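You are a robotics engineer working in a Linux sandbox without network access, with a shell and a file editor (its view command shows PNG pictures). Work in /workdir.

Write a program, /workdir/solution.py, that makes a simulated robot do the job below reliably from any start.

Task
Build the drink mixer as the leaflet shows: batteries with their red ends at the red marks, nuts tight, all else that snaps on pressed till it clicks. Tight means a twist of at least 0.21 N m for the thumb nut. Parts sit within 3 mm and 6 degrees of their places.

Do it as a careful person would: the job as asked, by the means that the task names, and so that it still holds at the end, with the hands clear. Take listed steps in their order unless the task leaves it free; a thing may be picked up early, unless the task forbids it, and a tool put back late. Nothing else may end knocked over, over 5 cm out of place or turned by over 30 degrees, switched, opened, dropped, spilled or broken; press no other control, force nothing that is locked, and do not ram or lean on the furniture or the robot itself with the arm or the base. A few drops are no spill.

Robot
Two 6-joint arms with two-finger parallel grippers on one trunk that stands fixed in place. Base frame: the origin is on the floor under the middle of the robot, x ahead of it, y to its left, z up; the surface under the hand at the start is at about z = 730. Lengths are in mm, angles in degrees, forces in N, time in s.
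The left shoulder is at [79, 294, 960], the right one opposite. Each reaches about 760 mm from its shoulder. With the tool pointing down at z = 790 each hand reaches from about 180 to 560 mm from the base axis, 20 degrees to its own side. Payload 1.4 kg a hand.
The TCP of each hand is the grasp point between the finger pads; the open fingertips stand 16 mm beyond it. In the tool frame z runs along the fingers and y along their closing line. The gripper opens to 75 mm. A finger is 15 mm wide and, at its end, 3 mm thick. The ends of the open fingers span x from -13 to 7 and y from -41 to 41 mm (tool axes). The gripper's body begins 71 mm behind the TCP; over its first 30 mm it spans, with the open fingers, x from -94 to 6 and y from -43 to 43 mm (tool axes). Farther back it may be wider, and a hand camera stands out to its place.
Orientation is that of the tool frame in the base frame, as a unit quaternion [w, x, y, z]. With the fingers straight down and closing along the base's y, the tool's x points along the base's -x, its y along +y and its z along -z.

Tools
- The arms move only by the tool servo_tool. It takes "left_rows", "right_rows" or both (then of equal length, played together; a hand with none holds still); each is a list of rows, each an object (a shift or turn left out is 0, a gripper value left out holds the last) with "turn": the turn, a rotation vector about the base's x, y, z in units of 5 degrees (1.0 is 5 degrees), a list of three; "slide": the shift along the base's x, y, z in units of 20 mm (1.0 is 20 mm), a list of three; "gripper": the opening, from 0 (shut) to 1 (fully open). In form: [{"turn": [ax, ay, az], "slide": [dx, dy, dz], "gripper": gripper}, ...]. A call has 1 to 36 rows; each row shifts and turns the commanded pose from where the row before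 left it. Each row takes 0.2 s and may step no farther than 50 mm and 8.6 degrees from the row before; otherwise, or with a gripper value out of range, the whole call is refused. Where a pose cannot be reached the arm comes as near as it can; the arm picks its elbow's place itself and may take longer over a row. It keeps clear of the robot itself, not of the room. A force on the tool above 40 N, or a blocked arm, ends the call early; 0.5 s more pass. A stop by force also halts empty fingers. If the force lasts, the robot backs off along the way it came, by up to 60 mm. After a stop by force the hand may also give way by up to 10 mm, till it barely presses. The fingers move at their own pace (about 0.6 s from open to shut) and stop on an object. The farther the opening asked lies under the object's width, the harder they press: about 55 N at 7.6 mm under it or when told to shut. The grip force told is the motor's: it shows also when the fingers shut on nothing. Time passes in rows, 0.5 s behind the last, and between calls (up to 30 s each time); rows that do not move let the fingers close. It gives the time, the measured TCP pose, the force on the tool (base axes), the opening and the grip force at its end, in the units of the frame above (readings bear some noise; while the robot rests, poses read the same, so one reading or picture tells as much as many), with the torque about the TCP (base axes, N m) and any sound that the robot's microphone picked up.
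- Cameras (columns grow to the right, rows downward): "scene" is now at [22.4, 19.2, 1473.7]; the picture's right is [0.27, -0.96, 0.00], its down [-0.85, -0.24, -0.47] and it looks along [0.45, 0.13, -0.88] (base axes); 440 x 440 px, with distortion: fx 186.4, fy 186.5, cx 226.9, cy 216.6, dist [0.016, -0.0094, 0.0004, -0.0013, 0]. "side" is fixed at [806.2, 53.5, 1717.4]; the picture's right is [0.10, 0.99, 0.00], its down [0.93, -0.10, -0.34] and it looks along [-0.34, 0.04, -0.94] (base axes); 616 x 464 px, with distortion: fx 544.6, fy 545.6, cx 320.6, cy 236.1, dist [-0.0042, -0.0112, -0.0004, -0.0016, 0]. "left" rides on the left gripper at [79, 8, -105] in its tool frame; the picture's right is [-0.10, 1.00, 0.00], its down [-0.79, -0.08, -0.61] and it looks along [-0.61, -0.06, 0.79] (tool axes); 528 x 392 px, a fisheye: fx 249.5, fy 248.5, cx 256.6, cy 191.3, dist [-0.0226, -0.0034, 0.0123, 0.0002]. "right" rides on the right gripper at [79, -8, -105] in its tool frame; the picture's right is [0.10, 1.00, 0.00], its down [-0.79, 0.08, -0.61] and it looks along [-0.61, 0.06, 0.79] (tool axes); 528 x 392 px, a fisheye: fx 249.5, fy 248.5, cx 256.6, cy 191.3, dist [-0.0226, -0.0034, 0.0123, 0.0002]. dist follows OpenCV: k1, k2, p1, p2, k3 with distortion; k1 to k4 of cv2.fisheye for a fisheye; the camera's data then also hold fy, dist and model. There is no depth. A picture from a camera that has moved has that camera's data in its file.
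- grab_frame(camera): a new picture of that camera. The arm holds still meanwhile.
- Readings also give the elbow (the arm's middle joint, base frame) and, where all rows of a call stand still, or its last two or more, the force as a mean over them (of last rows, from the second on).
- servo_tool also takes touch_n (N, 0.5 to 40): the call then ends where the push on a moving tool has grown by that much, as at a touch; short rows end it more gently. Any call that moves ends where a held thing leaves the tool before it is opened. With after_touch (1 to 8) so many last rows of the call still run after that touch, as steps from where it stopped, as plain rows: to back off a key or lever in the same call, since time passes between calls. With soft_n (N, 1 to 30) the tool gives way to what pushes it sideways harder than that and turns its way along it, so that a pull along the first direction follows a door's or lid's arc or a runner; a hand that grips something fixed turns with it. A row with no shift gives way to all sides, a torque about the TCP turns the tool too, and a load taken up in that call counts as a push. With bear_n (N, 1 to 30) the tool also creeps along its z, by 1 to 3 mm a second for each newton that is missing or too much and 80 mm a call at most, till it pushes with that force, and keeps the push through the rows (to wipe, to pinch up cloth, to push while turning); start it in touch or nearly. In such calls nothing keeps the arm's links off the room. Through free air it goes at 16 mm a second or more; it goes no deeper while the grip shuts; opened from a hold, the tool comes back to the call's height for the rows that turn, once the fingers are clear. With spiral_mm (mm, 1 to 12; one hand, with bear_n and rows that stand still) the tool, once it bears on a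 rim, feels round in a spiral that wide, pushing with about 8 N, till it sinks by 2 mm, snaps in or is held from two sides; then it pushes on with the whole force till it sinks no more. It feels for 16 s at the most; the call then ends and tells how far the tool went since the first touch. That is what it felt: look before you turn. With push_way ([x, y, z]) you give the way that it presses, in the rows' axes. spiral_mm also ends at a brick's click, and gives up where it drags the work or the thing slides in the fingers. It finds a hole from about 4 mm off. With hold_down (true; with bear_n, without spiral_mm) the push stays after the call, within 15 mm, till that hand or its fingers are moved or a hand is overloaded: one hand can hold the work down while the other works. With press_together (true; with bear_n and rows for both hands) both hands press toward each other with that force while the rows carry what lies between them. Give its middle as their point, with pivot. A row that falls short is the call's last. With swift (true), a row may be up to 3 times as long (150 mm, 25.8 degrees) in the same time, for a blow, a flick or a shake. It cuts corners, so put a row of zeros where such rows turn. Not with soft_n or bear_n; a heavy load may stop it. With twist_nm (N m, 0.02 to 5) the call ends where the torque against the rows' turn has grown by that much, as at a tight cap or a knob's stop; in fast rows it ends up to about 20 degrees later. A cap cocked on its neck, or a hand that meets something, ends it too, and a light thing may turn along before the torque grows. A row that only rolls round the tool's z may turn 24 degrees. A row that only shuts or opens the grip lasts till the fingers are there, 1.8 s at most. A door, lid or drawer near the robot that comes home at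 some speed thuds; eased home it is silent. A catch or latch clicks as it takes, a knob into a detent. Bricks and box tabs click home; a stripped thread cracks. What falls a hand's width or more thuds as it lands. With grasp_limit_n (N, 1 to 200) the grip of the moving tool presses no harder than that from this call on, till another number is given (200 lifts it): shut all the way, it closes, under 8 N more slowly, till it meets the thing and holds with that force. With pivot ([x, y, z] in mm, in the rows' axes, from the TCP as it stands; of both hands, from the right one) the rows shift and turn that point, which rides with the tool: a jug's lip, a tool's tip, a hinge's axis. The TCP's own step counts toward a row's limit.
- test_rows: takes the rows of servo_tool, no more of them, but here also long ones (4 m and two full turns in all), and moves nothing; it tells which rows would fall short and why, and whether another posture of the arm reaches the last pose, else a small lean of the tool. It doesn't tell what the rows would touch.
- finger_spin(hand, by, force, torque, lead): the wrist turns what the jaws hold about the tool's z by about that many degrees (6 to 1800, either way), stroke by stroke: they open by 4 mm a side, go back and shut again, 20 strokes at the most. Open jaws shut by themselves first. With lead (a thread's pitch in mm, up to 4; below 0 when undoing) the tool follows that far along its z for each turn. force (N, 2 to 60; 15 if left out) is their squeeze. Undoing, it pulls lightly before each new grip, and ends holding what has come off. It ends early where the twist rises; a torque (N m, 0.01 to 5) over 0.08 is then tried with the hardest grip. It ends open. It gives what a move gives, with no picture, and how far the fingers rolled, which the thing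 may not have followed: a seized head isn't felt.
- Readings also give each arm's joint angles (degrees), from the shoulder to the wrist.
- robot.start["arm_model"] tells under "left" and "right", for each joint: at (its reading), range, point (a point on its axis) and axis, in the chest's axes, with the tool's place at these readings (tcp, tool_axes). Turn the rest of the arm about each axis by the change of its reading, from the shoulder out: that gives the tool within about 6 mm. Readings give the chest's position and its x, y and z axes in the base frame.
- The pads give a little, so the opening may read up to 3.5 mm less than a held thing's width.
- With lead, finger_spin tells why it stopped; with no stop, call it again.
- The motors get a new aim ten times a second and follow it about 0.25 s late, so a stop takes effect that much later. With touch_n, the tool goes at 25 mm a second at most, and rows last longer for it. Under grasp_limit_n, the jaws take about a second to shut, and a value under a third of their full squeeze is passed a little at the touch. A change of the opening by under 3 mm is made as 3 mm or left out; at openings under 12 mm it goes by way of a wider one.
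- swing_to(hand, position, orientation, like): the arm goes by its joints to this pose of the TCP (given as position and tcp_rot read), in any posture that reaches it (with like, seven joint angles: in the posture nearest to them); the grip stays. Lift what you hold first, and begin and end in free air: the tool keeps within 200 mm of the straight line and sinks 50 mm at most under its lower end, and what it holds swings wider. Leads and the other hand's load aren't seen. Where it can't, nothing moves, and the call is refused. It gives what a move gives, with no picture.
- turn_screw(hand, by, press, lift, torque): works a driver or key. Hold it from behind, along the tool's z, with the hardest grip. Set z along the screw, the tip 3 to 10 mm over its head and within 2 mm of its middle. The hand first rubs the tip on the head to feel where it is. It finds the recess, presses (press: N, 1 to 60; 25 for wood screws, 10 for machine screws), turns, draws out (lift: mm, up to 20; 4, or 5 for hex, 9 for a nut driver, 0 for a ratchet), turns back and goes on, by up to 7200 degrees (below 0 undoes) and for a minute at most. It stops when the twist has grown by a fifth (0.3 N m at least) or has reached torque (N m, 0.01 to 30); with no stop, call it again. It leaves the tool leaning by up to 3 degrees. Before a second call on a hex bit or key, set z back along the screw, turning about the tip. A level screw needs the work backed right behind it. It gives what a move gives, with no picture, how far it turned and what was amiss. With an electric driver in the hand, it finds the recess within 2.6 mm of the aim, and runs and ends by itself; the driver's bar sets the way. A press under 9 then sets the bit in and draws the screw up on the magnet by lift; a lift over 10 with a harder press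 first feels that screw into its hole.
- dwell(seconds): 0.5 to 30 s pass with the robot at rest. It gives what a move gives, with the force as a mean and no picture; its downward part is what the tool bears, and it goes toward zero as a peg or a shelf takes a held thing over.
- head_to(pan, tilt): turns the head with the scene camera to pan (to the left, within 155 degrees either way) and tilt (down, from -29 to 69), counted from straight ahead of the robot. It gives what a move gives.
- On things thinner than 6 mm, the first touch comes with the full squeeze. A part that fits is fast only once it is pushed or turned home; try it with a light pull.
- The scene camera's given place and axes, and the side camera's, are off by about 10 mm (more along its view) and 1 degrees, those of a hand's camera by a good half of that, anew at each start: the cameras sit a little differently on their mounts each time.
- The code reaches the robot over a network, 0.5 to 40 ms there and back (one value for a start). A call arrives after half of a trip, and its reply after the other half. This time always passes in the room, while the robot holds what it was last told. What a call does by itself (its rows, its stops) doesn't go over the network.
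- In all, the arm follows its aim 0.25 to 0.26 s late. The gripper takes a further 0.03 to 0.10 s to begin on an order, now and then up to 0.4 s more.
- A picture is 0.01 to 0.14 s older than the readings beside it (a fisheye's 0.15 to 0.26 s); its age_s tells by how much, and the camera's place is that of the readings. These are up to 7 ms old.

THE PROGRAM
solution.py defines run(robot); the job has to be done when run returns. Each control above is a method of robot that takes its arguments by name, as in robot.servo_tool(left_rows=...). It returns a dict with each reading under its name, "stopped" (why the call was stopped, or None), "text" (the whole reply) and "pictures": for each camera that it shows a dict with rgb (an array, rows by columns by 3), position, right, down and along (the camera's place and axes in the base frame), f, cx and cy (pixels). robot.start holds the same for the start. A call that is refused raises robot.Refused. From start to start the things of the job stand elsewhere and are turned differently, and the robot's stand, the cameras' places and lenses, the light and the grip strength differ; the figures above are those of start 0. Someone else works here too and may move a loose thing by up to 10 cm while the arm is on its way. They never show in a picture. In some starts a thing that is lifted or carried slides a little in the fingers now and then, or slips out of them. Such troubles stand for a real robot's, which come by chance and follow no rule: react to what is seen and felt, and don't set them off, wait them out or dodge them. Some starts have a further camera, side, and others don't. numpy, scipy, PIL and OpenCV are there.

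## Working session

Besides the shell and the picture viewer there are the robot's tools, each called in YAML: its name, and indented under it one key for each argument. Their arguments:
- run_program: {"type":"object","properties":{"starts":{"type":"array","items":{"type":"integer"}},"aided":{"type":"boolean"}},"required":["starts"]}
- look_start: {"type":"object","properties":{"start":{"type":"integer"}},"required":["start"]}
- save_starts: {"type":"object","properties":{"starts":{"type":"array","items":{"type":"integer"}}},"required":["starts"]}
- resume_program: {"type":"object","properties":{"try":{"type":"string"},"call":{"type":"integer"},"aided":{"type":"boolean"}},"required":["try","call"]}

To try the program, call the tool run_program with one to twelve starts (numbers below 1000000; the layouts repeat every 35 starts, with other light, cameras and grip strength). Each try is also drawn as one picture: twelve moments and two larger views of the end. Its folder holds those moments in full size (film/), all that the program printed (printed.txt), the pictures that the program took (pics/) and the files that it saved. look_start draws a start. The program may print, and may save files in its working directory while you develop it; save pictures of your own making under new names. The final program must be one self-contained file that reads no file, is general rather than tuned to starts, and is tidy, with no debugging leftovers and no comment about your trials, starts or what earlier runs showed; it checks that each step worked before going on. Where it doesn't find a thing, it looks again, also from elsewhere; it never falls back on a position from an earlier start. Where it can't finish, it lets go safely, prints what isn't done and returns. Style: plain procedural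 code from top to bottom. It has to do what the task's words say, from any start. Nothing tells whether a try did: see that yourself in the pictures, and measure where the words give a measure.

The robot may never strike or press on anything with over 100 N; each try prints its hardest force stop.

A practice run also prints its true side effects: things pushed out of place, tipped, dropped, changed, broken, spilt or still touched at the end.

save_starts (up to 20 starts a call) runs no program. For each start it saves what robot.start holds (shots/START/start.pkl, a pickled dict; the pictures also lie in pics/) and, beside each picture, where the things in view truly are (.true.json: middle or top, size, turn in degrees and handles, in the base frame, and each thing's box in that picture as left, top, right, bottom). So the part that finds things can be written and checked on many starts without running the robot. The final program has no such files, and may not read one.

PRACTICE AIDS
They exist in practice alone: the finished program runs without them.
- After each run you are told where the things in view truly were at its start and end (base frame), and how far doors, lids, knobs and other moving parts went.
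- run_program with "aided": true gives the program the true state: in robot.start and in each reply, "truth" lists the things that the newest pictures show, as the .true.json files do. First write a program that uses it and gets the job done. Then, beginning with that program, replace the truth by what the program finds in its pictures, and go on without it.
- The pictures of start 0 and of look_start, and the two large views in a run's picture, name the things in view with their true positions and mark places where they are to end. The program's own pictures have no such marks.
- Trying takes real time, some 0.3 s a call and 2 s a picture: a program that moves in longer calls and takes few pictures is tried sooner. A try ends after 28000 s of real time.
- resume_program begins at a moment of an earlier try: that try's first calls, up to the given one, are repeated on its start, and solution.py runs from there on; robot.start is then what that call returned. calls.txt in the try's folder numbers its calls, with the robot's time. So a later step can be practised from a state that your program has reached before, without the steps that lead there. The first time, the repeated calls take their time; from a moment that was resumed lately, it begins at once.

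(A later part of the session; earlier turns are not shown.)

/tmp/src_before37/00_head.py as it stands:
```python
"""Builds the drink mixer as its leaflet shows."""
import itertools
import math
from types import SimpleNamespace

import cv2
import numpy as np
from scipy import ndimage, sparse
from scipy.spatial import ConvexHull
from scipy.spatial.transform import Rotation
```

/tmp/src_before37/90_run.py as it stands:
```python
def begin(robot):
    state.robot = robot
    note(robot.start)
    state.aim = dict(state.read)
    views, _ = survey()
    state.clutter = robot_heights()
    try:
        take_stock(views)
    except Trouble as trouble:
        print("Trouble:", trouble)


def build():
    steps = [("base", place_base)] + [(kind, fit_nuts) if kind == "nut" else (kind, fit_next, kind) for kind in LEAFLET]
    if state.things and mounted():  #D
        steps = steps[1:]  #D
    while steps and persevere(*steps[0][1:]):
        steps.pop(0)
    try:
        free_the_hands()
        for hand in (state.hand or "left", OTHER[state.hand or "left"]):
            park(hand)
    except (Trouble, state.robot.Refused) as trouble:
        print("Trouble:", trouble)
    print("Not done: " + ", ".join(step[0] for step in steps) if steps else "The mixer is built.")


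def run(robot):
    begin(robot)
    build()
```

```bash
cd /workdir && cat src/30_calibrate.py src/50_survey.py
```

```text
# ---------------------------------------------------------------- calibration
# The readings are some degrees off. Each arm's errors are 24 numbers: where its foot stands, its
# joints' offsets, their give under the arm's weight, and how the camera sits on the gripper.

ERROR_SPREAD = np.array([4, 4, 4, 1, 1, 1] + [2] * 6 + [.03, .01, .03, .1, .3, .001] + [6, 6, 6, 2, 2, 2])
USUAL_GIVE = np.array([-0.1, 0.04, 0.03, 0.5, 1.2, 0])
JITTER = np.array([.4, .4, .4, .06, .06, .06])
LINK_MASS = np.array([1.5, 1.0, 0.45, 0.4, 0.7])


def joint_errors(hand, q, errors, play):
    tool, places, axes = forward(hand, q)
    centres = np.array([places[1:3].mean(0), places[2:4].mean(0), places[3], places[4], apply(tool, [-40, 0, -90])])
    arms = centres - places[:, None]
    borne = np.arange(1, 6) >= np.arange(6)[:, None]
    torques = ((axes[:, None, 1] * arms[..., 0] - axes[:, None, 0] * arms[..., 1]) * LINK_MASS * borne).sum(1) * 0.00981
    torques[0] = play
    return errors[6:12] + (USUAL_GIVE + errors[12:18]) * torques


def foot_pose(hand, errors):
    foot = pose([60, 300 * SIDE[hand], 960])
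    return foot @ step_pose(errors[:6]) @ inv(foot)


def true_flange(hand, read, errors, play):
    """Where the gripper truly is when the readings give this pose."""
    q = inverse(hand, read)
    return foot_pose(hand, errors) @ forward(hand, q + joint_errors(hand, q, errors, play))[0] @ step_pose(errors[18:])


def read_flange(hand, true, errors, play):
    """The reading at which the gripper truly has this pose."""
    q = inverse(hand, inv(foot_pose(hand, errors)) @ true @ inv(step_pose(errors[18:])))
    first = q - joint_errors(hand, q, errors, play)
    return forward(hand, q - joint_errors(hand, first, errors, play))[0]


def matched_rays(views):
    """Pairs of pictures and the rays, in each camera's axes, to the features that both show."""
    sift = cv2.SIFT_create(1000, contrastThreshold=0.015, enable_precise_upscale=True)
    found = []
    for view in views:
        grey = cv2.cvtColor(view["rgb"], cv2.COLOR_RGB2GRAY)
        spots, marks = sift.detectAndCompute(grey, cv2.erode(view["clear"].astype(np.uint8), np.ones((9, 9))))
        found.append((lens_rays(view, [spot.pt for spot in spots]), np.sqrt(marks / marks.sum(1, keepdims=True))))
    pairs = []
    for i, (rays_i, marks_i) in enumerate(found):
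        for j, (rays_j, marks_j) in enumerate(found[:i]):
            unlike = 1 - marks_i @ marks_j.T
            best, back = unlike.argmin(1), unlike.argmin(0)
            rows = np.arange(len(best))
            least = unlike[rows, best]
            unlike[rows, best] = 1
            keep = rows[(back[best] == rows) & (least < 0.5 * unlike.min(1)) & (least < 0.08)]
            pairs += [np.r_[i, j, rays_i[k], rays_j[best[k]]] for k in keep]
    return np.array(pairs)


def fit_arms(views, pairs, unknowns, scales, anchors=None):
    """Fits both arms' errors, and a small jitter for each picture, so that matched rays meet."""
    count = len(views)
    i, j = pairs[:, :2].astype(int).T
    spread = np.r_[ERROR_SPREAD, ERROR_SPREAD, np.tile(JITTER, count)]
    columns = np.c_[6 * i[:, None] + np.arange(6), 6 * j[:, None] + np.arange(6)]
    for scale in scales:
        chain = np.c_[np.zeros((6 * count, 48)), np.eye(6 * count)]
        for n, view in enumerate(views):
            first = 0 if view["hand"] == "left" else 24
            errors, jitter = unknowns[first:first + 24], unknowns[48 + 6 * n:54 + 6 * n]
            T = true_flange(view["hand"], view["read"], errors, view["play"]) @ view["mount"]
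            view["T"] = pose(T[:3, 3] + jitter[:3], rot(jitter[3:]) @ T[:3, :3])
            for k in range(24):
                nudged = true_flange(view["hand"], view["read"], errors + 0.01 * (np.arange(24) == k), view["play"]) @ view["mount"]
                chain[6 * n:6 * n + 6, first + k] = np.concatenate(gap(T, nudged)) / 0.01
        poses = np.array([view["T"] for view in views])
        a = np.einsum("nij,nj->ni", poses[i, :3, :3], pairs[:, 2:5])
        b = np.einsum("nij,nj->ni", poses[j, :3, :3], pairs[:, 5:8])
        line, across = poses[j, :3, 3] - poses[i, :3, 3], np.cross(a, b)
        size = np.hypot(norm(np.cross(line, a)), norm(np.cross(line, b))) / 250
        miss = (line * across).sum(1) / size
        weight = 1 / (1 + (miss / scale) ** 2) / (3 * scale) ** 2
        pull = (miss / size)[:, None] / 250 ** 2
        shift = across - pull * (np.cross(a, np.cross(line, a)) + np.cross(b, np.cross(line, b)))
        turn_a = np.cross(a, np.cross(b, line)) + pull * (a * line).sum(1)[:, None] * np.cross(a, line)
        turn_b = np.cross(b, np.cross(line, a)) + pull * (b * line).sum(1)[:, None] * np.cross(b, line)
        slopes = np.c_[-shift, np.radians(turn_a), shift, np.radians(turn_b)]
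        J = sparse.csr_matrix(((slopes / size[:, None]).ravel(), (np.repeat(np.arange(len(a)), 12), columns.ravel())),
                              (len(a), 6 * count))
        H, g = (J.T @ sparse.diags(weight) @ J).toarray(), J.T @ (weight * miss)
        if anchors is not None:
            mean = np.tile(np.diag([0, 0, 10, 100, 100, 0]), count) / count
            H += mean.T @ mean
            g += mean.T @ mean @ np.ravel([gap(A, T) for A, T in zip(anchors, poses)])
        unknowns = unknowns - np.linalg.solve(chain.T @ H @ chain + np.diag(spread ** -2.0), chain.T @ g + unknowns / spread ** 2)
    return unknowns


def plane_pixels(view, x, y, z):
    """Where a picture shows each point of a level grid, worked out on a grid four times coarser."""
    xs, ys = x.reshape(-1, 4).mean(1), y.reshape(-1, 4).mean(1)
    points = np.stack(np.broadcast_arrays(xs[:, None], ys, z), -1)
    return cv2.resize(project(view, points).astype(np.float32), (len(y), len(x)))


def levelling(views, span):
    """The motion that lays the table top, found by its grain, level at its height."""
    x, y, heights = 150 + 1.5 * np.arange(384), -480 + 1.5 * np.arange(640), np.linspace(-span, span, 13)
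    grains = []
    for view in views:
        wood = cv2.erode((view["clear"] & is_wood(view)).astype(np.uint8), np.ones((9, 9))).astype(np.float32)
        grey = np.log(view["rgb"].mean(2, dtype=np.float32) + 5)
        grain = cv2.GaussianBlur(grey, (0, 0), 0.8) - cv2.GaussianBlur(grey, (0, 0), 2.5)
        grains.append(np.clip(grain, -0.015, 0.015) * wood)
    agreement = []
    for height in heights:
        laid = np.array([cv2.remap(grain, plane_pixels(view, x, y, TABLE + height), None, cv2.INTER_LINEAR)
                         for view, grain in zip(views, grains)])
        agreement.append((laid.sum(0) ** 2 - (laid ** 2).sum(0)).reshape(6, 64, 10, 64).sum((1, 3)))
    agreement = np.array(agreement).reshape(len(heights), -1)
    tiles = np.arange(agreement.shape[1])
    peak = agreement.argmax(0).clip(1, len(heights) - 2)
    below, at, above = (agreement[peak + k, tiles] for k in (-1, 0, 1))
    sharp = np.maximum(2 * at - below - above, 1e-6) * (agreement.argmax(0) == peak)
    seen = heights[peak] + (heights[1] - heights[0]) * (above - below) / (2 * sharp + 1e-6) * (sharp > 0)
    xs, ys = np.meshgrid(x.reshape(6, -1).mean(1), y.reshape(10, -1).mean(1), indexing="ij")
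    A = np.c_[np.ones(xs.size), xs.ravel() - 400, ys.ravel()]
    plane = np.zeros(3)
    for scale in (10, 5, 2, 1, 0.7, 0.7):
        weight = np.sqrt(sharp / (1 + ((A @ plane - seen) / scale) ** 2))
        plane = np.linalg.lstsq(A * weight[:, None], seen * weight, rcond=None)[0]
    return pose([400, 0, TABLE], rot(np.degrees([-plane[2], plane[1], 0]))) @ pose([-400, 0, -TABLE - plane[0]])


def calibrate(views):
    """Sets each picture's true pose. Gives the arms' errors."""
    pairs = matched_rays(views)
    unknowns = fit_arms(views, pairs, np.zeros(48 + 6 * len(views)), (20, 10, 5, 2, 1, 0.5, 0.4, 0.4))
    for span in (15, 6):
        level = levelling(views, span)
        unknowns = fit_arms(views, pairs, unknowns, (0.4, 0.4, 0.4), [level @ view["T"] for view in views])
    return {"left": unknowns[:24], "right": unknowns[24:48]}


# ---------------------------------------------------------------- the survey

# The left hand's poses, high over the table, as x, y, z, heading, tilt and roll; the right hand mirrors them.
SURVEY = [(250, 330, 950, 5, -8, 0), (330, 470, 960, 15, 12, -25), (450, 420, 965, 15, 22, 35), (470, 270, 960, 0, 28, -5),
          (400, 230, 940, -10, 0, -60), (300, 200, 940, -15, -5, 60), (480, 130, 965, -20, 26, 30), (440, 10, 960, -35, 20, -35),
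          (330, 0, 945, -45, 8, 20), (240, 90, 945, -40, -12, -30), (330, 150, 990, -20, 15, 5), (400, 330, 935, 5, 5, 75)]
PARK = (230, 430, 980, 30, 0, 0)


def mirrored(hand, x, y, z, heading, tilt, roll):
    s = SIDE[hand]
    return pose([x, y * s, z], pointing(heading * s, tilt, roll * s))


def survey_pictures(hand):
    views = []
    for place in SURVEY:
        follow(hand, [mirrored(hand, *place)] * 2)
        views.append(raw_picture(hand))
    follow(hand, [mirrored(hand, *PARK)])
    mounts = np.array([inv(view["read"]) @ view["T"] for view in views])
    state.given_mount[hand] = pose(mounts[:, :3, 3].mean(0), Rotation.from_matrix(mounts[:, :3, :3]).mean().as_matrix())
    table = np.stack(np.meshgrid(np.arange(200, 560, 10.0), np.arange(-350, 350, 10.0), [TABLE]), -1).reshape(-1, 3)
    backdrop = np.percentile([view["rgb"] for view in views], 75, axis=0).astype(np.float32)
    clear = backdrop.mean(2) > 0.6 * np.median(backdrop[:140, 150:380])
    seen = [sample(view["rgb"], pixels)[sample(clear.astype(np.float32), pixels) > 0.99] for view in views for pixels in [project(view, table)]]
    state.clear[hand], state.wood[hand] = clear, np.median(np.vstack(seen), 0).astype(np.float32)
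    for view in views:
        view.update(mount=state.given_mount[hand], read=view["T"] @ inv(state.given_mount[hand]), clear=clear)
        develop(view, [])
    return views, develop(dict(views[0], rgb=backdrop), [])


def survey():
    """Pictures of the whole table, from which the arms' errors and the fingers' places are worked out."""
    for hand in SIDE:
        jaws(hand, 75)
        follow(hand, [mirrored(hand, *PARK)])
    taken = {hand: survey_pictures(hand) for hand in SIDE}
    views = taken["left"][0] + taken["right"][0]
    errors = calibrate(views)
    for hand, (own, backdrop) in taken.items():
        backdrop["T"] = step_pose(errors[hand][18:]) @ state.given_mount[hand]
        fingers, _ = fit(finger_tips(hand, 75), pose(), [backdrop], [3, 3, 3, 0.5, 0.5, 1.5], spans=(8, 6, 4, 3, 2, 1.5, 1.5))
        state.errors[hand] = np.r_[errors[hand][:18], fingers[:3, 3], rotvec(fingers)]
        state.mount[hand] = inv(fingers) @ backdrop["T"]
        state.foot[hand] = foot_pose(hand, errors[hand])
        state.offsets[hand] = joint_errors(hand, np.array([0, 60, 70, 30, 90, 0]), errors[hand], 0)
        for view in own:
            view["hands"] = [(gripper(75), view["T"] @ inv(state.mount[hand]))]
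    return views
```

```bash
cd /workdir && wc /tmp/dry.txt && grep -c . /tmp/dry.txt && cut -c1-220 /tmp/dry.txt | head -120
```

```text
  35  295 2111 /tmp/dry.txt
35
0 72s B610>430,3,70 m:nut m:nut m:moto m:whis m:batt m:batt m:knob R:brid m:brid
1 61s B516>476,-34,-79 m:batt m:batt m:batt m:batt ('NOWAY', 'beaker') m:moto
2 53s B494>False m:batt m:batt m:batt
3 59s B507>447,-69,94 m:batt m:batt 14 m:cove m:whis
4 78s B580>440,-41,-89 m:moto m:ring m:batt m:brid m:batt m:knob R:dish R:cap m:cap
5 67s B587>447,-41,-95 m:batt m:ring m:batt m:brid m:beak m:nut 17 m:moto m:cap
6 88s B538>398,-124,-93 m:batt m:ring m:batt m:ring m:batt m:dish R:batt m:beak R:batt m:batt m:moto
7 65s B489>429,26,64 m:brid m:batt m:knob m:slee m:nut 15
8 62s B503>False m:batt m:batt m:beak m:batt 19
9 39s B479>False m:batt R:batt m:batt
10 49s B549>469,47,-92 m:knob m:batt m:batt
11 54s B509>449,24,-86 m:nut m:batt m:batt
12 50s B496>456,-18,-91 m:batt m:beak R:batt m:batt
13 98s B579>459,16,-91 m:cove m:batt m:whis m:batt m:beak R:batt R:batt R:batt m:batt m:brid R:ring m:moto
14 63s B537>477,-85,-68 m:ring m:cap m:beak m:batt m:brid
15 51s B455>False m:batt m:batt m:batt
16 80s B603>423,-118,-86 m:batt m:ring m:brid m:batt m:knob m:beak R:dish m:dish m:moto
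17 45s B511>471,-70,-73 m:ring m:batt
18 56s B484>444,33,-88 m:batt m:batt
19 75s B532>472,98,67 m:ring m:batt m:slee m:brid m:cap
20 61s B522>462,62,-104 m:brid m:batt m:batt m:batt 15 m:ring
21 50s B493>False ('TROUBLE', 'the nut cannot be reached') m:cap
22 192s B475>355,90,137 m:brid m:cap m:batt m:batt m:batt
23 75s B545>485,151,-105 m:batt m:batt m:batt m:knob
24 57s B504>424,-79,-95 m:batt m:batt m:batt m:cap
25 72s B507>447,56,-98 m:batt m:batt m:batt
26 51s B529>449,-89,-77 m:batt m:batt m:moto
27 95s B535>495,174,-90 m:batt m:batt ('SHIELDED', 'cap', np.float64(53.24830087128764), 60) R:cap m:slee m:slee m:moto m:cap
28 66s B540>420,13,-91 m:cove m:cap m:batt m:batt m:knob m:whis
29 79s B540>440,89,-86 m:brid m:knob m:beak m:batt m:batt m:cap
30 56s B498>458,-74,-79 m:batt m:batt m:batt m:batt m:cap
31 67s B534>454,78,-102 m:batt m:knob m:ring m:batt m:beak m:ring
32 60s B505>465,-64,-88 m:batt m:beak
33 53s B522>462,49,-116 m:brid m:batt m:cove
34 53s B484>444,-76,-78 m:batt m:batt m:batt m:cap
```

```bash
cd /workdir && wc -l src/* && cat src/90_run.py
```

```text
    13 src/00_head.py
   155 src/10_geometry.py
   141 src/20_shapes.py
   144 src/30_calibrate.py
    87 src/40_fit.py
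   225 src/42_find.py
   174 src/45_robot.py
    51 src/50_survey.py
   224 src/60_paths.py
   107 src/65_holds.py
   152 src/70_looking.py
   314 src/75_handling.py
   353 src/80_planning.py
    30 src/90_run.py
  2170 total
def begin(robot):
    state.robot = robot
    note(robot.start)
    state.aim = dict(state.read)
    views = survey()
    state.clutter = robot_heights()
    try:
        take_stock(views)
    except Trouble as trouble:
        print("Trouble:", trouble)


def build():
    steps = [("base", place_base)] + [(kind, fit_nuts) if kind == "nut" else (kind, fit_next, kind) for kind in LEAFLET]
    if state.things and mounted():  #D
        steps = steps[1:]  #D
    while steps and persevere(*steps[0][1:]):
        steps.pop(0)
    try:
        free_the_hands()
        for hand in (state.hand or "left", OTHER[state.hand or "left"]):
            park(hand)
    except (Trouble, state.robot.Refused) as trouble:
        print("Trouble:", trouble)
    print("Not done: " + ", ".join(step[0] for step in steps) if steps else "The mixer is built.")


def run(robot):
    begin(robot)
    build()
```

```bash
cd /workdir && cat src/00_head.py src/80_planning.py
```

```text
"""Builds the drink mixer as its leaflet shows."""
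import functools
import itertools
import math
from types import SimpleNamespace

import cv2
import numpy as np
from scipy import ndimage, sparse
from scipy.spatial import ConvexHull
from scipy.spatial.transform import Rotation


# ---------------------------------------------------------------- choosing what to do

COMFORT = 34
RAKE_POINTS = {"dish": (4, 12, 17), "bridge": (-4, 0), "battery": (-18, -13), "cover": (0, 3), "ring": (-6, 0), "nut": (-5, 0), "knob": (-5,), "cap": (-9,)}
NUISANCE = {"whisk": 40, "beaker": 25, "sleeve": 1000, "tray": 1000, "peg": 1000}


def movable():
    return [thing for thing in loose() if thing["kind"] != "sleeve"]


def suspects(place, things):
    """Groups of the things near a place that may be what hinders the hand, the smallest first."""
    near = sorted(things, key=lambda thing: norm(thing["T"][:2, 3] - place[:2]))
    return [[]] + [[thing] for thing in near[:6]] + [near[:count] for count in (2, 4, 8) if count <= len(near)]


def merit(kind, way, *eases):
    """A chain of moves is about as good as its tightest one; a hold that has failed counts less."""
    return min(eases) + 0.4 * np.mean(eases) - 7 * state.failed.count((kind, way))


def best_ways(ways, count):
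    """The easiest few ways of each hand."""
    return [way for hand in SIDE for way in sorted((way for way in ways if way[0] == hand), key=ways.get, reverse=True)[:count]]


def free_spots(thing, base, keep_free):
    """Poses on the bare table with room for this part, the roomy and near ones first; tall parts keep away from the base."""
    kind = thing["kind"]
    free = state.bare & (state.clutter <= TABLE) & ~keep_free
    for other in all_but(thing):
        free &= ~footprint(other, 0)
    distance = cv2.distanceTransform(free.astype(np.uint8), cv2.DIST_L2, 5) * CELL
    rests = [yawed(yaw) for yaw in (range(0, 180, 45) if kind in OBLONG else [0]) if kind != "battery"]
    rests += [yawed(yaw) @ RESTS[kind][-1] for yaw in range(0, 360, 45) if tilt_of(thing["T"]) > 45]
    spots = [shifted(rest, place) for place in lattice(range(230, 530, 35), range(-455, 456, 35), [TABLE]) for rest in rests]
    rooms = [distance[cells(apply(T, LOADS[kind]))].min() for T in spots]
    busy = apply(base, lattice((-86, -4, 104), [0], [0]))
    costs = [0.05 * norm(T[:3, 3] - thing["T"][:3, 3]) + 0.05 * norm(T[:2, 3] - [340, 0]) - min(space, 40)
             + 0.006 * MIDDLES[kind][2] * max(0, 210 - norm(busy - T[:3, 3]).min()) for T, space in zip(spots, rooms)]
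    return [spots[k] for k in np.argsort(costs) if rooms[k] > 14]


def plan_move(thing, picks, base, keep_free):
    """The best way to a spot from which the part can later go to its seat: merit, way, and the spot as it is put there."""
    kind, maps = thing["kind"], room(thing)
    later, at_seat = {}, room(the_base(), *movable(), thing, also=[{"kind": "base", "T": base}])
    for seat in free_seats(kind):
        for way, result in ways_to(kind, base @ seat, at_seat, seat=True).items():
            later[way] = max(result, later.get(way, result))
    best = (-99, None, None)
    for tried, T in enumerate(free_spots(thing, base, keep_free)):
        if best[0] > min(1.4 * best_ease(later), 1.4 * best_ease(picks) + 5, 45) - tried / 8:
            break
        puts = ways_to(kind, T, maps, best_ways(picks, 3))
        again = ways_to(kind, T, maps, best_ways(later, 4)) if puts else {}
        then = max((min(again[way][0], later[way][0]) for way in again), default=-20)
        if puts and not again and kind != "battery":
            then += best_ease(ways_to(kind, T, maps, [way for way in later if HOLDS[kind][way[1]]["tilt"] > 40])) / 2
        for way, (ease_there, turn) in puts.items():
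            score = merit(kind, way, min(picks[way][0], ease_there) + 5, then)
            if score > best[0]:
                best = (score, way, T @ yawed(turn))
    return best


def stances(thing, toward):
    """Where and how the shut fingertips can take a part along: a bonus, their place, and their tilt, roll and turn.
    Round parts are pressed behind their middle, lest they tip; a battery is rolled under a finger's flat side, or hooked."""
    kind = thing["kind"]
    middle, skin = apply(thing["T"], MIDDLES[kind]), apply(grounded(kind, thing["T"]), SKINS[kind])
    rolls, level = kind == "battery", skin[:, 2].max() - {"battery": 8, "dish": 6, "bridge": 6}.get(kind, 3)
    for tilt, roll, turn in lattice((15, 35, 45, 52, 58, 63, 68)[3 * rolls:], (90, -90, 60, -60, 0)[:5 - 3 * rolls], (0, 12, -12)):
        for rank, near in enumerate(RAKE_POINTS[kind]):
            yield 8 * (abs(roll) == 90 and kind != "bridge") - 3 * rank, np.r_[(middle + toward * near)[:2], level], tilt, roll, turn
    for tilt, roll, turn in lattice((25, 35, 45, 52), [0], (0, 12, -12, 24, -24)) if rolls else []:
        behind = ((skin - middle) @ toward).min() - 9 - tilt / 6
        yield 0, np.r_[(middle + toward * behind)[:2], TABLE + 2], tilt, roll, turn


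def plan_rake(thing, maps):
    """The best way to draw a part toward the robot with the fingertips: its merit, the hand, the tool's pose and the pull."""
    kind = thing["kind"]
    if kind not in RAKE_POINTS:
        return None
    middle, rolls = apply(thing["T"], MIDDLES[kind]), kind == "battery"
    hand = min(SIDE, key=lambda hand: reach(hand, middle))
    heading = bearing(hand, middle)
    toward = -rot([0, 0, heading])[:, 0]
    pulls = [rot([0, 0, turn]) @ toward * length for length in ((40,) if rolls else (90, 60, 35)) for turn in (0, 30, -30, 60, -60)[:5 - 2 * rolls]]
    pulls = [pull for pull in pulls if all(maps[2][footprint(thing, 0, drawn(thing, pull * share))].max() < TABLE + 9 for share in (0.35, 0.7, 1))]
    gains = [np.clip(best_ease(ways_to(kind, drawn(thing, pull), maps)), 0, 30) + 0.1 * pull @ toward for pull in pulls]
    order, options = np.argsort(gains)[::-1], []
    for bonus, point, tilt, roll, turn in stances(thing, toward):
        T = fingertips_at(point, pointing(heading + turn, tilt, roll))
        there = ease(hand, T, 0, maps, 30)
        k = next((k for k in order if there >= 0 and min(ease(hand, shifted(T, pulls[k] * share), 0, maps, 30, True) for share in (0.5, 1)) >= 0), None)
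        if k is not None:
            options.append((there + gains[k] + bonus, hand, T, pulls[k]))
    return max(options, key=lambda option: option[0], default=None)


def move_away(thing, base, keep_free, depth=0):
    """Puts a part where it is out of the way and handy; else draws it nearer, or first moves what hinders either."""
    kind, front = thing["kind"], shifted(thing["T"], [-100, 0, 0])
    groups = suspects(thing["T"][:3, 3] - [50, 0, 0], [other for other in movable() if other is not thing and depth < 2])
    for raking, least in ((False, 14), (True, 55), (False, 6), (True, 0), (False, 0)):
        for hindering in groups:
            maps = room(thing, *hindering)
            picks = {} if raking else ways_to(kind, thing["T"], maps)
            drawing = raking and plan_rake(thing, maps)
            if (drawing[0] if drawing else best_ease(picks)) < least:
                continue
            if hindering:
                return move_away(hindering[0], base, keep_free | footprint(thing, 70) | footprint(thing, 70, front), depth + 1)
            if drawing:
                trace("RAKE", kind, thing["T"][:2, 3], drawing[1], "tilt %d" % tilt_of(drawing[2] @ pose(R=DOWN)), drawing[3], "ease %d" % drawing[0])  #D
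                return rake(drawing[1], thing, *drawing[2:])
            return relocate(thing, picks, *plan_move(thing, picks, base, keep_free)[1:])
    raise Trouble(f"the {kind} cannot be reached")


def relocate(thing, picks, way, T):
    if way is None:
        raise Trouble(f"no room to put the {thing['kind']} down")
    trace("MOVE", thing["kind"], thing["T"][:2, 3], "to", T[:2, 3], way, "tilt", HOLDS[thing["kind"]][way[1]]["tilt"], "ease %d" % picks[way][0])  #D
    state.failed.append((thing["kind"], way))
    pick(way[0], thing, way[1], picks[way][1])
    set_down(way[0], T)
    state.failed.pop()
    thing["moves"] = thing.get("moves", 0) + 1


def strain(base):
    """How awkward it is to work on the base at this pose."""
    near, far = np.sort([[reach(hand, place) for place in apply(base, lattice((-86, -4, 104), [0], [0]))] for hand in SIDE], 0)
    return 0.5 * (near - 470).clip(0).sum() + 0.12 * (far - 540).clip(0).sum()


def best_ease(ways):
    return max(ways.values(), default=[-50])[0]


def access(thing, maps):
    """How well the hands get at a part, from 0 to 60."""
    return 60 if best_ease(ways_to(thing["kind"], thing["T"], maps)) >= 14 else min(60, (plan_rake(thing, maps) or [0])[0])


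def cramp(base, far):
    """How much the things that stay where they are hinder the work low on the base at this pose, and how much the mixer shields far parts."""
    there = [{"kind": "base", "T": base}]
    maps = room(the_base(), *movable(), also=there)
    cost = sum(2 * max(0, 26 - best_ease(ways_to(kind, base @ seat, maps, seat=True))) for kind in ("battery", "knob") for seat in LEAFLET[kind].seats)
    there += [{"kind": kind, "T": base @ LEAFLET[kind].seats[0]} for kind in ("bridge", "motor")]
    maps, covered = room(the_base(), *movable(), also=there), sweep(base)
    return cost + sum(2 * (unshielded - access(thing, maps)) for thing, unshielded in far if not lies_on(thing, covered))


def sweep(goal):
    """The table that the base slides over on its way to this pose."""
    base = the_base()
    covered = footprint(base, 16, goal)
    for share in (0.2, 0.4, 0.6, 0.8):
        covered |= footprint(base, 8, between(base["T"], goal, share))
    return covered & ~footprint(base, 0)


def lies_on(thing, covered):
    return covered[cells(apply(thing["T"], LOADS[thing["kind"]]))].any()


def in_the_way(covered):
    return [thing for thing in state.things[1:] if lies_on(thing, covered)]


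def drag_ways(goal, grips, maps):
    """Those of the grips that stay in reach and clear all the way to the goal."""
    for share in (1, 0.66, 0.33):
        there = ways_to("base", between(the_base()["T"], goal, share), maps, list(grips))
        grips = {way: min(grips[way], there[way]) for way in there}
    return grips


def plan_base():
    """Where the base is best worked on, if not where it stands."""
    base, maps = the_base(), room(the_base(), *movable())
    grips = ways_to("base", base["T"], room(*movable()))
    grips = {way: grips[way] for way in best_ways(grips, 8)}
    goals = [yawed(yaw_of(base["T"]) + turn, base["T"][:3, 3] + shift) for turn in (0, -12, 12, -24, 24, -40, 40, -60, 60)
             for shift in lattice(range(0, -261, -20), range(-120, 121, 20), [0])]
    costs = [strain(T) + 25 + 0.05 * norm(gap(base["T"], T)[0]) + 0.4 * norm(gap(base["T"], T)[1]) for T in goals]
    far = [(thing, access(thing, maps)) for thing in movable() if min(reach(hand, thing["T"][:3, 3]) for hand in SIDE) > 580]
    least, best = strain(base["T"]) + cramp(base["T"], far), None
    for k in np.argsort(costs):
        if costs[k] >= least or not grips:
            break
        covered = sweep(goals[k])
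        cost = costs[k] + sum(NUISANCE.get(thing["kind"], 15) for thing in in_the_way(covered))
        if cost < least and (covered & (state.clutter > TABLE + 40)).sum() < 40:
            cost += 3 * max(0, 26 - best_ease(drag_ways(goals[k], grips, maps)))
            cost += cramp(goals[k], far) if cost < least else 0
            if cost < least:
                least, best = cost, goals[k]
    trace("BASE", base["T"][:2, 3], "%.0f" % yaw_of(base["T"]), "strain %d" % strain(base["T"]), "cost %d" % least, best is not None and (best[:2, 3], int(yaw_of(best))))  #D
    return best


def place_base():
    """One move toward having the base where the hands reach all over it; what lies in its way is put aside first."""
    base = the_base()
    if "goal" not in base:
        base["goal"] = plan_base()
    if base["goal"] is None or norm(np.concatenate(gap(base["T"], base["goal"]))) < 20:
        return True
    covered, box = sweep(base["goal"]), apply(between(base["T"], base["goal"], 0.5), [-86, 0, 0])
    if in_the_way(covered):
        move_away(min(in_the_way(covered), key=lambda thing: thing["T"][0, 3]), base["goal"], covered)
        return False
    for least in (18, 0):
        for hindering in suspects(box - [60, 0, 0], movable()):
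            ways = drag_ways(base["goal"], ways_to("base", base["T"], room(*hindering)), room(base, *hindering))
            if best_ease(ways) >= least:
                if hindering:
                    move_away(hindering[0], base["goal"], covered | footprint(hindering[0], 70))
                else:
                    drag_base(*max(ways, key=lambda way: merit("base", way, ways[way][0])))
                return False
    return True


def clear_seats(kind):
    """Moves a loose part that keeps the hand from a seat. Tells whether there was one."""
    base = the_base()
    for seat in free_seats(kind):
        T = base["T"] @ seat
        now = best_ease(ways_to(kind, T, room(), seat=True))
        for hindering in suspects(T[:3, 3], [thing for thing in movable() if thing.get("moves", 0) < 2])[1:] if now < 24 else []:
            if best_ease(ways_to(kind, T, room(*hindering), seat=True)) > now + 5:
                move_away(max(hindering, key=lambda thing: MIDDLES[thing["kind"]][2]), base["T"], footprint(base, 70))
                return True
    return False


def fetch_shielded():
    """Moves a part that the mixer, once it has grown, would shield from the hands. Tells whether there was one."""
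    base = the_base()["T"]
    grown = [{"kind": kind, "T": base @ seat} for kind in ("beaker", "sleeve", "bridge", "motor") for seat in LEAFLET[kind].seats]
    now, later = room(*movable()), room(*movable(), also=grown)
    for thing in movable():
        if thing["kind"] != "beaker" and not thing.get("moves") and access(thing, later) < access(thing, now) - 5:
            trace("SHIELDED", thing["kind"], access(thing, later), access(thing, now))  #D
            move_away(thing, base, footprint(the_base(), 30))
            return True
    return False


def check_seated(kind):
    """Takes a close look at a part that was found lying in a seat. Tells whether there was one."""
    for thing, seat in itertools.product(loose(kind), free_seats(kind)):
        off = inv(the_base()["T"] @ seat) @ thing["T"]
        ways = norm(off[:3, 3]) < 10 and tilt_of(off) < 12 and not thing.get("checked") and ways_to(kind, thing["T"], room(thing), seat=True)
        if ways:
            hand, n = max(ways, key=ways.get)
            work_with(hand, HOLDS[kind][n]["width"] + LEAFLET[kind].spare)
            travel(hand, raised(thing["T"] @ yawed(ways[hand, n][1]) @ HOLDS[kind][n]["G"], 30))
            finish(hand, thing, seat, False)
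            return True
    return False


def fit_next(kind):
    """One move toward having all parts of this kind on the base. Tells whether they all are."""
    if not free_seats(kind):
        return True
    if not loose(kind):
        raise Trouble(f"no {kind} is to be seen")
    if check_seated(kind) or clear_seats(kind) or (kind == "beaker" and fetch_shielded()):
        return False
    base, nowhere, jobs, reachable = the_base()["T"], np.zeros(MAP_SIZE, bool), [], []
    for thing in loose(kind):
        maps = room(thing)
        picks = ways_to(kind, thing["T"], maps)
        reachable.append((best_ease(picks) - 10 * thing.get("moves", 0), thing))
        for seat in free_seats(kind):
            for way, (ease_there, turn) in ways_to(kind, base @ seat, maps, list(picks), True).items():
                jobs.append((merit(kind, way, picks[way][0], ease_there), thing, picks, way, seat, turn))
    score, thing, picks, way, seat, turn = max(jobs, key=lambda job: job[0], default=[-99] + [None] * 5)
    if thing is None or (best_ease(picks) < 14 and not thing.get("moves") and kind != "sleeve"):
        thing = thing or max(reachable, key=lambda pair: pair[0])[1]
        if thing.get("moves", 0) > 2:
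            raise Trouble(f"the {kind} cannot be brought to its place")
        move_away(thing, base, nowhere)
        return False
    if score < COMFORT and thing.get("moves", 0) < 2:
        better, *move = plan_move(thing, picks, base, nowhere)
        if better > score + {"sleeve": 10, "whisk": 16}.get(kind, 4) + 6 * thing.get("moves", 0):
            relocate(thing, picks, *move)
            return False
    trace("JOB", kind, thing["T"][:2, 3], seat[:2, 3], way, "tilt", HOLDS[kind][way[1]]["tilt"], picks[way][1], turn, "merit %d" % score)  #D
    state.failed.append((kind, way))
    pick(way[0], thing, way[1], picks[way][1])
    mount(way[0], thing, seat, turn)
    if "seat" in thing:
        state.failed.pop()
    return not free_seats(kind)


def fit_nuts():
    """One move toward having both nuts on and tight. Tells whether they are."""
    slack = [nut for nut in mounted("nut") if not nut.get("tight")]
    if slack:
        tighten(slack[0])
    else:
        fit_next("nut")
    return sum(bool(nut.get("tight")) for nut in mounted("nut")) == 2


def free_the_hands():
    """Puts down what is held, and takes the hand up."""
    hand, thing = state.hand, state.held
    if thing and (thing["kind"] == "base" or not is_holding(hand)):
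        release(hand, 8)
    elif thing:
        back_out(hand)
        way = (hand, next(n for n, grip in enumerate(HOLDS[thing["kind"]]) if grip is thing["grip"]))
        _, way, T = plan_move(thing, {way: (30, 0)}, the_base()["T"], np.zeros(MAP_SIZE, bool))
        if way is None:
            raise Trouble(f"no room to put the {thing['kind']} down")
        set_down(hand, T)
    for hand in SIDE:
        back_out(hand)


def persevere(step, *args):
    """Repeats a step till it is done; after any trouble the hands are freed and the table is looked over anew."""
    troubles, unsure = 0, not state.things
    for _ in range(40):
        try:
            if unsure:
                free_the_hands()
                take_stock(look_around())
                unsure = False
            checkpoint_now()  #D
            if step(*args):
                return True
        except (Trouble, state.robot.Refused) as trouble:
            print("Trouble:", trouble)
            trace_trouble(trouble)  #D
            troubles, unsure = troubles + 1, True
            if troubles > 12:
                break
    return False
```

```bash
cd /workdir && cat dev/dry4.py; cat dev/all.sh; cat dev/lib.py
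```

```text
exec(open('/workdir/dev/sc.py').read().split("if __name__=='__main__':\n    for s")[0])
def checkpoint_now(): pass
L=[]
def trace(*a): L.append(a); VERB and print(*a)
VERB=os.environ.get('V')
def put(h,T): state.read[h]=as_read(h,T)
def go(h,goal):
    held=state.held if h==state.hand else None
    load=held and apply(inv(held['G']),LOADS[held['kind']])
    if route(h,goal,room(held),state.width[h],load) is None: trace('NOWAY',held and held['kind'])
    put(h,goal)
def use(h):
    o=OTHER[h]
    if norm(gap(tool(o),mirrored(o,*PARK))[0])>30: go(o,mirrored(o,*PARK))
    state.hand=h
def pick(h,t,n,turn):
    use(h); g=HOLDS[t['kind']][n]; t['T']=t['T']@yawed(turn); state.width[h]=min(75,g['width']+14)
    go(h,raised(t['T']@g['G'],PICK_LIFT.get(t['kind'],45))); t.update(G=g['G'],grip=g); state.held=t; state.width[h]=g['width']
    if t['kind']=='sleeve' and abs(t['T'][2,3]-TABLE-8)<4: state.things.append({'kind':'peg','T':pose([*t['T'][:2,3],TABLE])})
def set_down(h,T): go(h,raised(T@state.held['G'],35)); state.held['T']=T; state.held=None
def rake(h,t,T,pull): use(h); state.width[h]=0; go(h,raised(T,30)); t['T']=drawn(t,pull); put(h,raised(shifted(T,pull),30))
def drag_base(h,n):
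    b=the_base(); pick(h,b,n,0); state.held=None; b['T']=b['goal']; put(h,raised(b['T']@b['G'],45))
def mount(h,t,seat,turn):
    go(h,over(seat@yawed(turn),LEAFLET[t['kind']].entry+HOVER)); t.update(seat=seat,T=the_base()['T']@seat); state.held=None
def tighten(nut):
    h,g,a,b=widest_stroke(nut); use(h); state.width[h]=37; go(h,raised(nut['T']@yawed(a)@g['G'],20)); nut['tight']=True
    if a-b<120: trace('STROKE',a-b)
def dry(s):
    load_survey(s); L.clear(); t0=time.time()
    if os.path.exists('/tmp/stock%d.pkl'%s): state.things,state.clutter,state.bare=pickle.load(open('/tmp/stock%d.pkl'%s,'rb'))
    for st in [(place_base,)]+[(fit_nuts,) if k=='nut' else (fit_next,k) for k in LEAFLET]:
        try:
            for i in range(16):
                if st[0](*st[1:]): break
            else: L.append(('LOOP',st[1:]))
        except Trouble as e: L.append(('TROUBLE',str(e)))
    o=[]
    for a in L:
        if a[0]=='BASE': o.append('B%d>%s'%(a[1][0],a[-1] and '%d,%d,%d'%(*a[-1][0],a[-1][1])))
        elif a[0]=='MOVE': o.append('m:'+a[1][:4]+(a[-1][-3:] if int(a[-1][-2:])<20 else ''))
        elif a[0]=='RAKE': o.append('R:'+a[1][:4])
        elif a[0]=='JOB': int(a[-1][-2:])<27 and o.append('j:'+a[1][:4]+a[-1][-3:])
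        else: o.append(str(a))
    print(s,'%ds'%(time.time()-t0),*o,flush=True)
if __name__=='__main__':
    for s in map(int,sys.argv[1:]): dry(s)
#!/bin/bash
# all.sh script starts... : runs a dev script over starts on both cores
s=$1; shift; printf '%s\n' "$@" | xargs -P2 -n1 python3 /workdir/dev/$s.py 2>&1 | sort -n
import os; os.environ['OMP_NUM_THREADS']='1'; os.environ['OPENBLAS_NUM_THREADS']='1'
import glob, pickle, time, json, sys
for _f in sorted(glob.glob('/workdir/src/*.py')): exec(compile(open(_f).read(),_f,'exec'))
np.set_printoptions(precision=2,suppress=True,linewidth=170)
def save(fn,rgb): cv2.imwrite('/workdir/v/'+fn,np.ascontiguousarray(np.clip(rgb,0,255).astype(np.uint8)[:,:,::-1]))
def grid(ims,n):
    ims=list(ims)
    while len(ims)%n: ims.append(np.zeros_like(ims[0]))
    return np.vstack([np.hstack(ims[i:i+n]) for i in range(0,len(ims),n)])
def q2R(q): return Rotation.from_quat([q[1],q[2],q[3],q[0]]).as_matrix()
def cam_pose(c):
    U,_,V=np.linalg.svd(np.array([c['right'],c['down'],c['along']]).T); return pose(c['position'],U@V)
def raw_views(fn):
    L=pickle.load(open(fn,'rb')); out=[]; last=None
    for n,k,r in L:
        if 'left_position' in r: last=r
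        if n=='grab_frame' and k['camera'] in SIDE:
            h=k['camera']; c=r['pictures'][h]
            out.append(dict(hand=h,rgb=c['rgb'],focal=np.array([c['f'],c['fy']]),centre=np.array([c['cx'],c['cy']]),dist=c['dist'],T=cam_pose(c),tcp=pose(last[h+'_position'],q2R(last[h+'_tcp_rot'])),width=last[h+'_gripper_width'],last=last))
    for h in SIDE:
        vs=[v for v in out if v['hand']==h]
        if not vs: continue
        M=[inv(v['tcp'])@v['T'] for v in vs]; m=M[0]@step_pose(np.mean([np.r_[(inv(M[0])@x)[:3,3],rotvec(inv(M[0])@x)] for x in M],0))
        for v in vs: v['mount']=m; v['read']=v['T']@inv(m)
    return out
```

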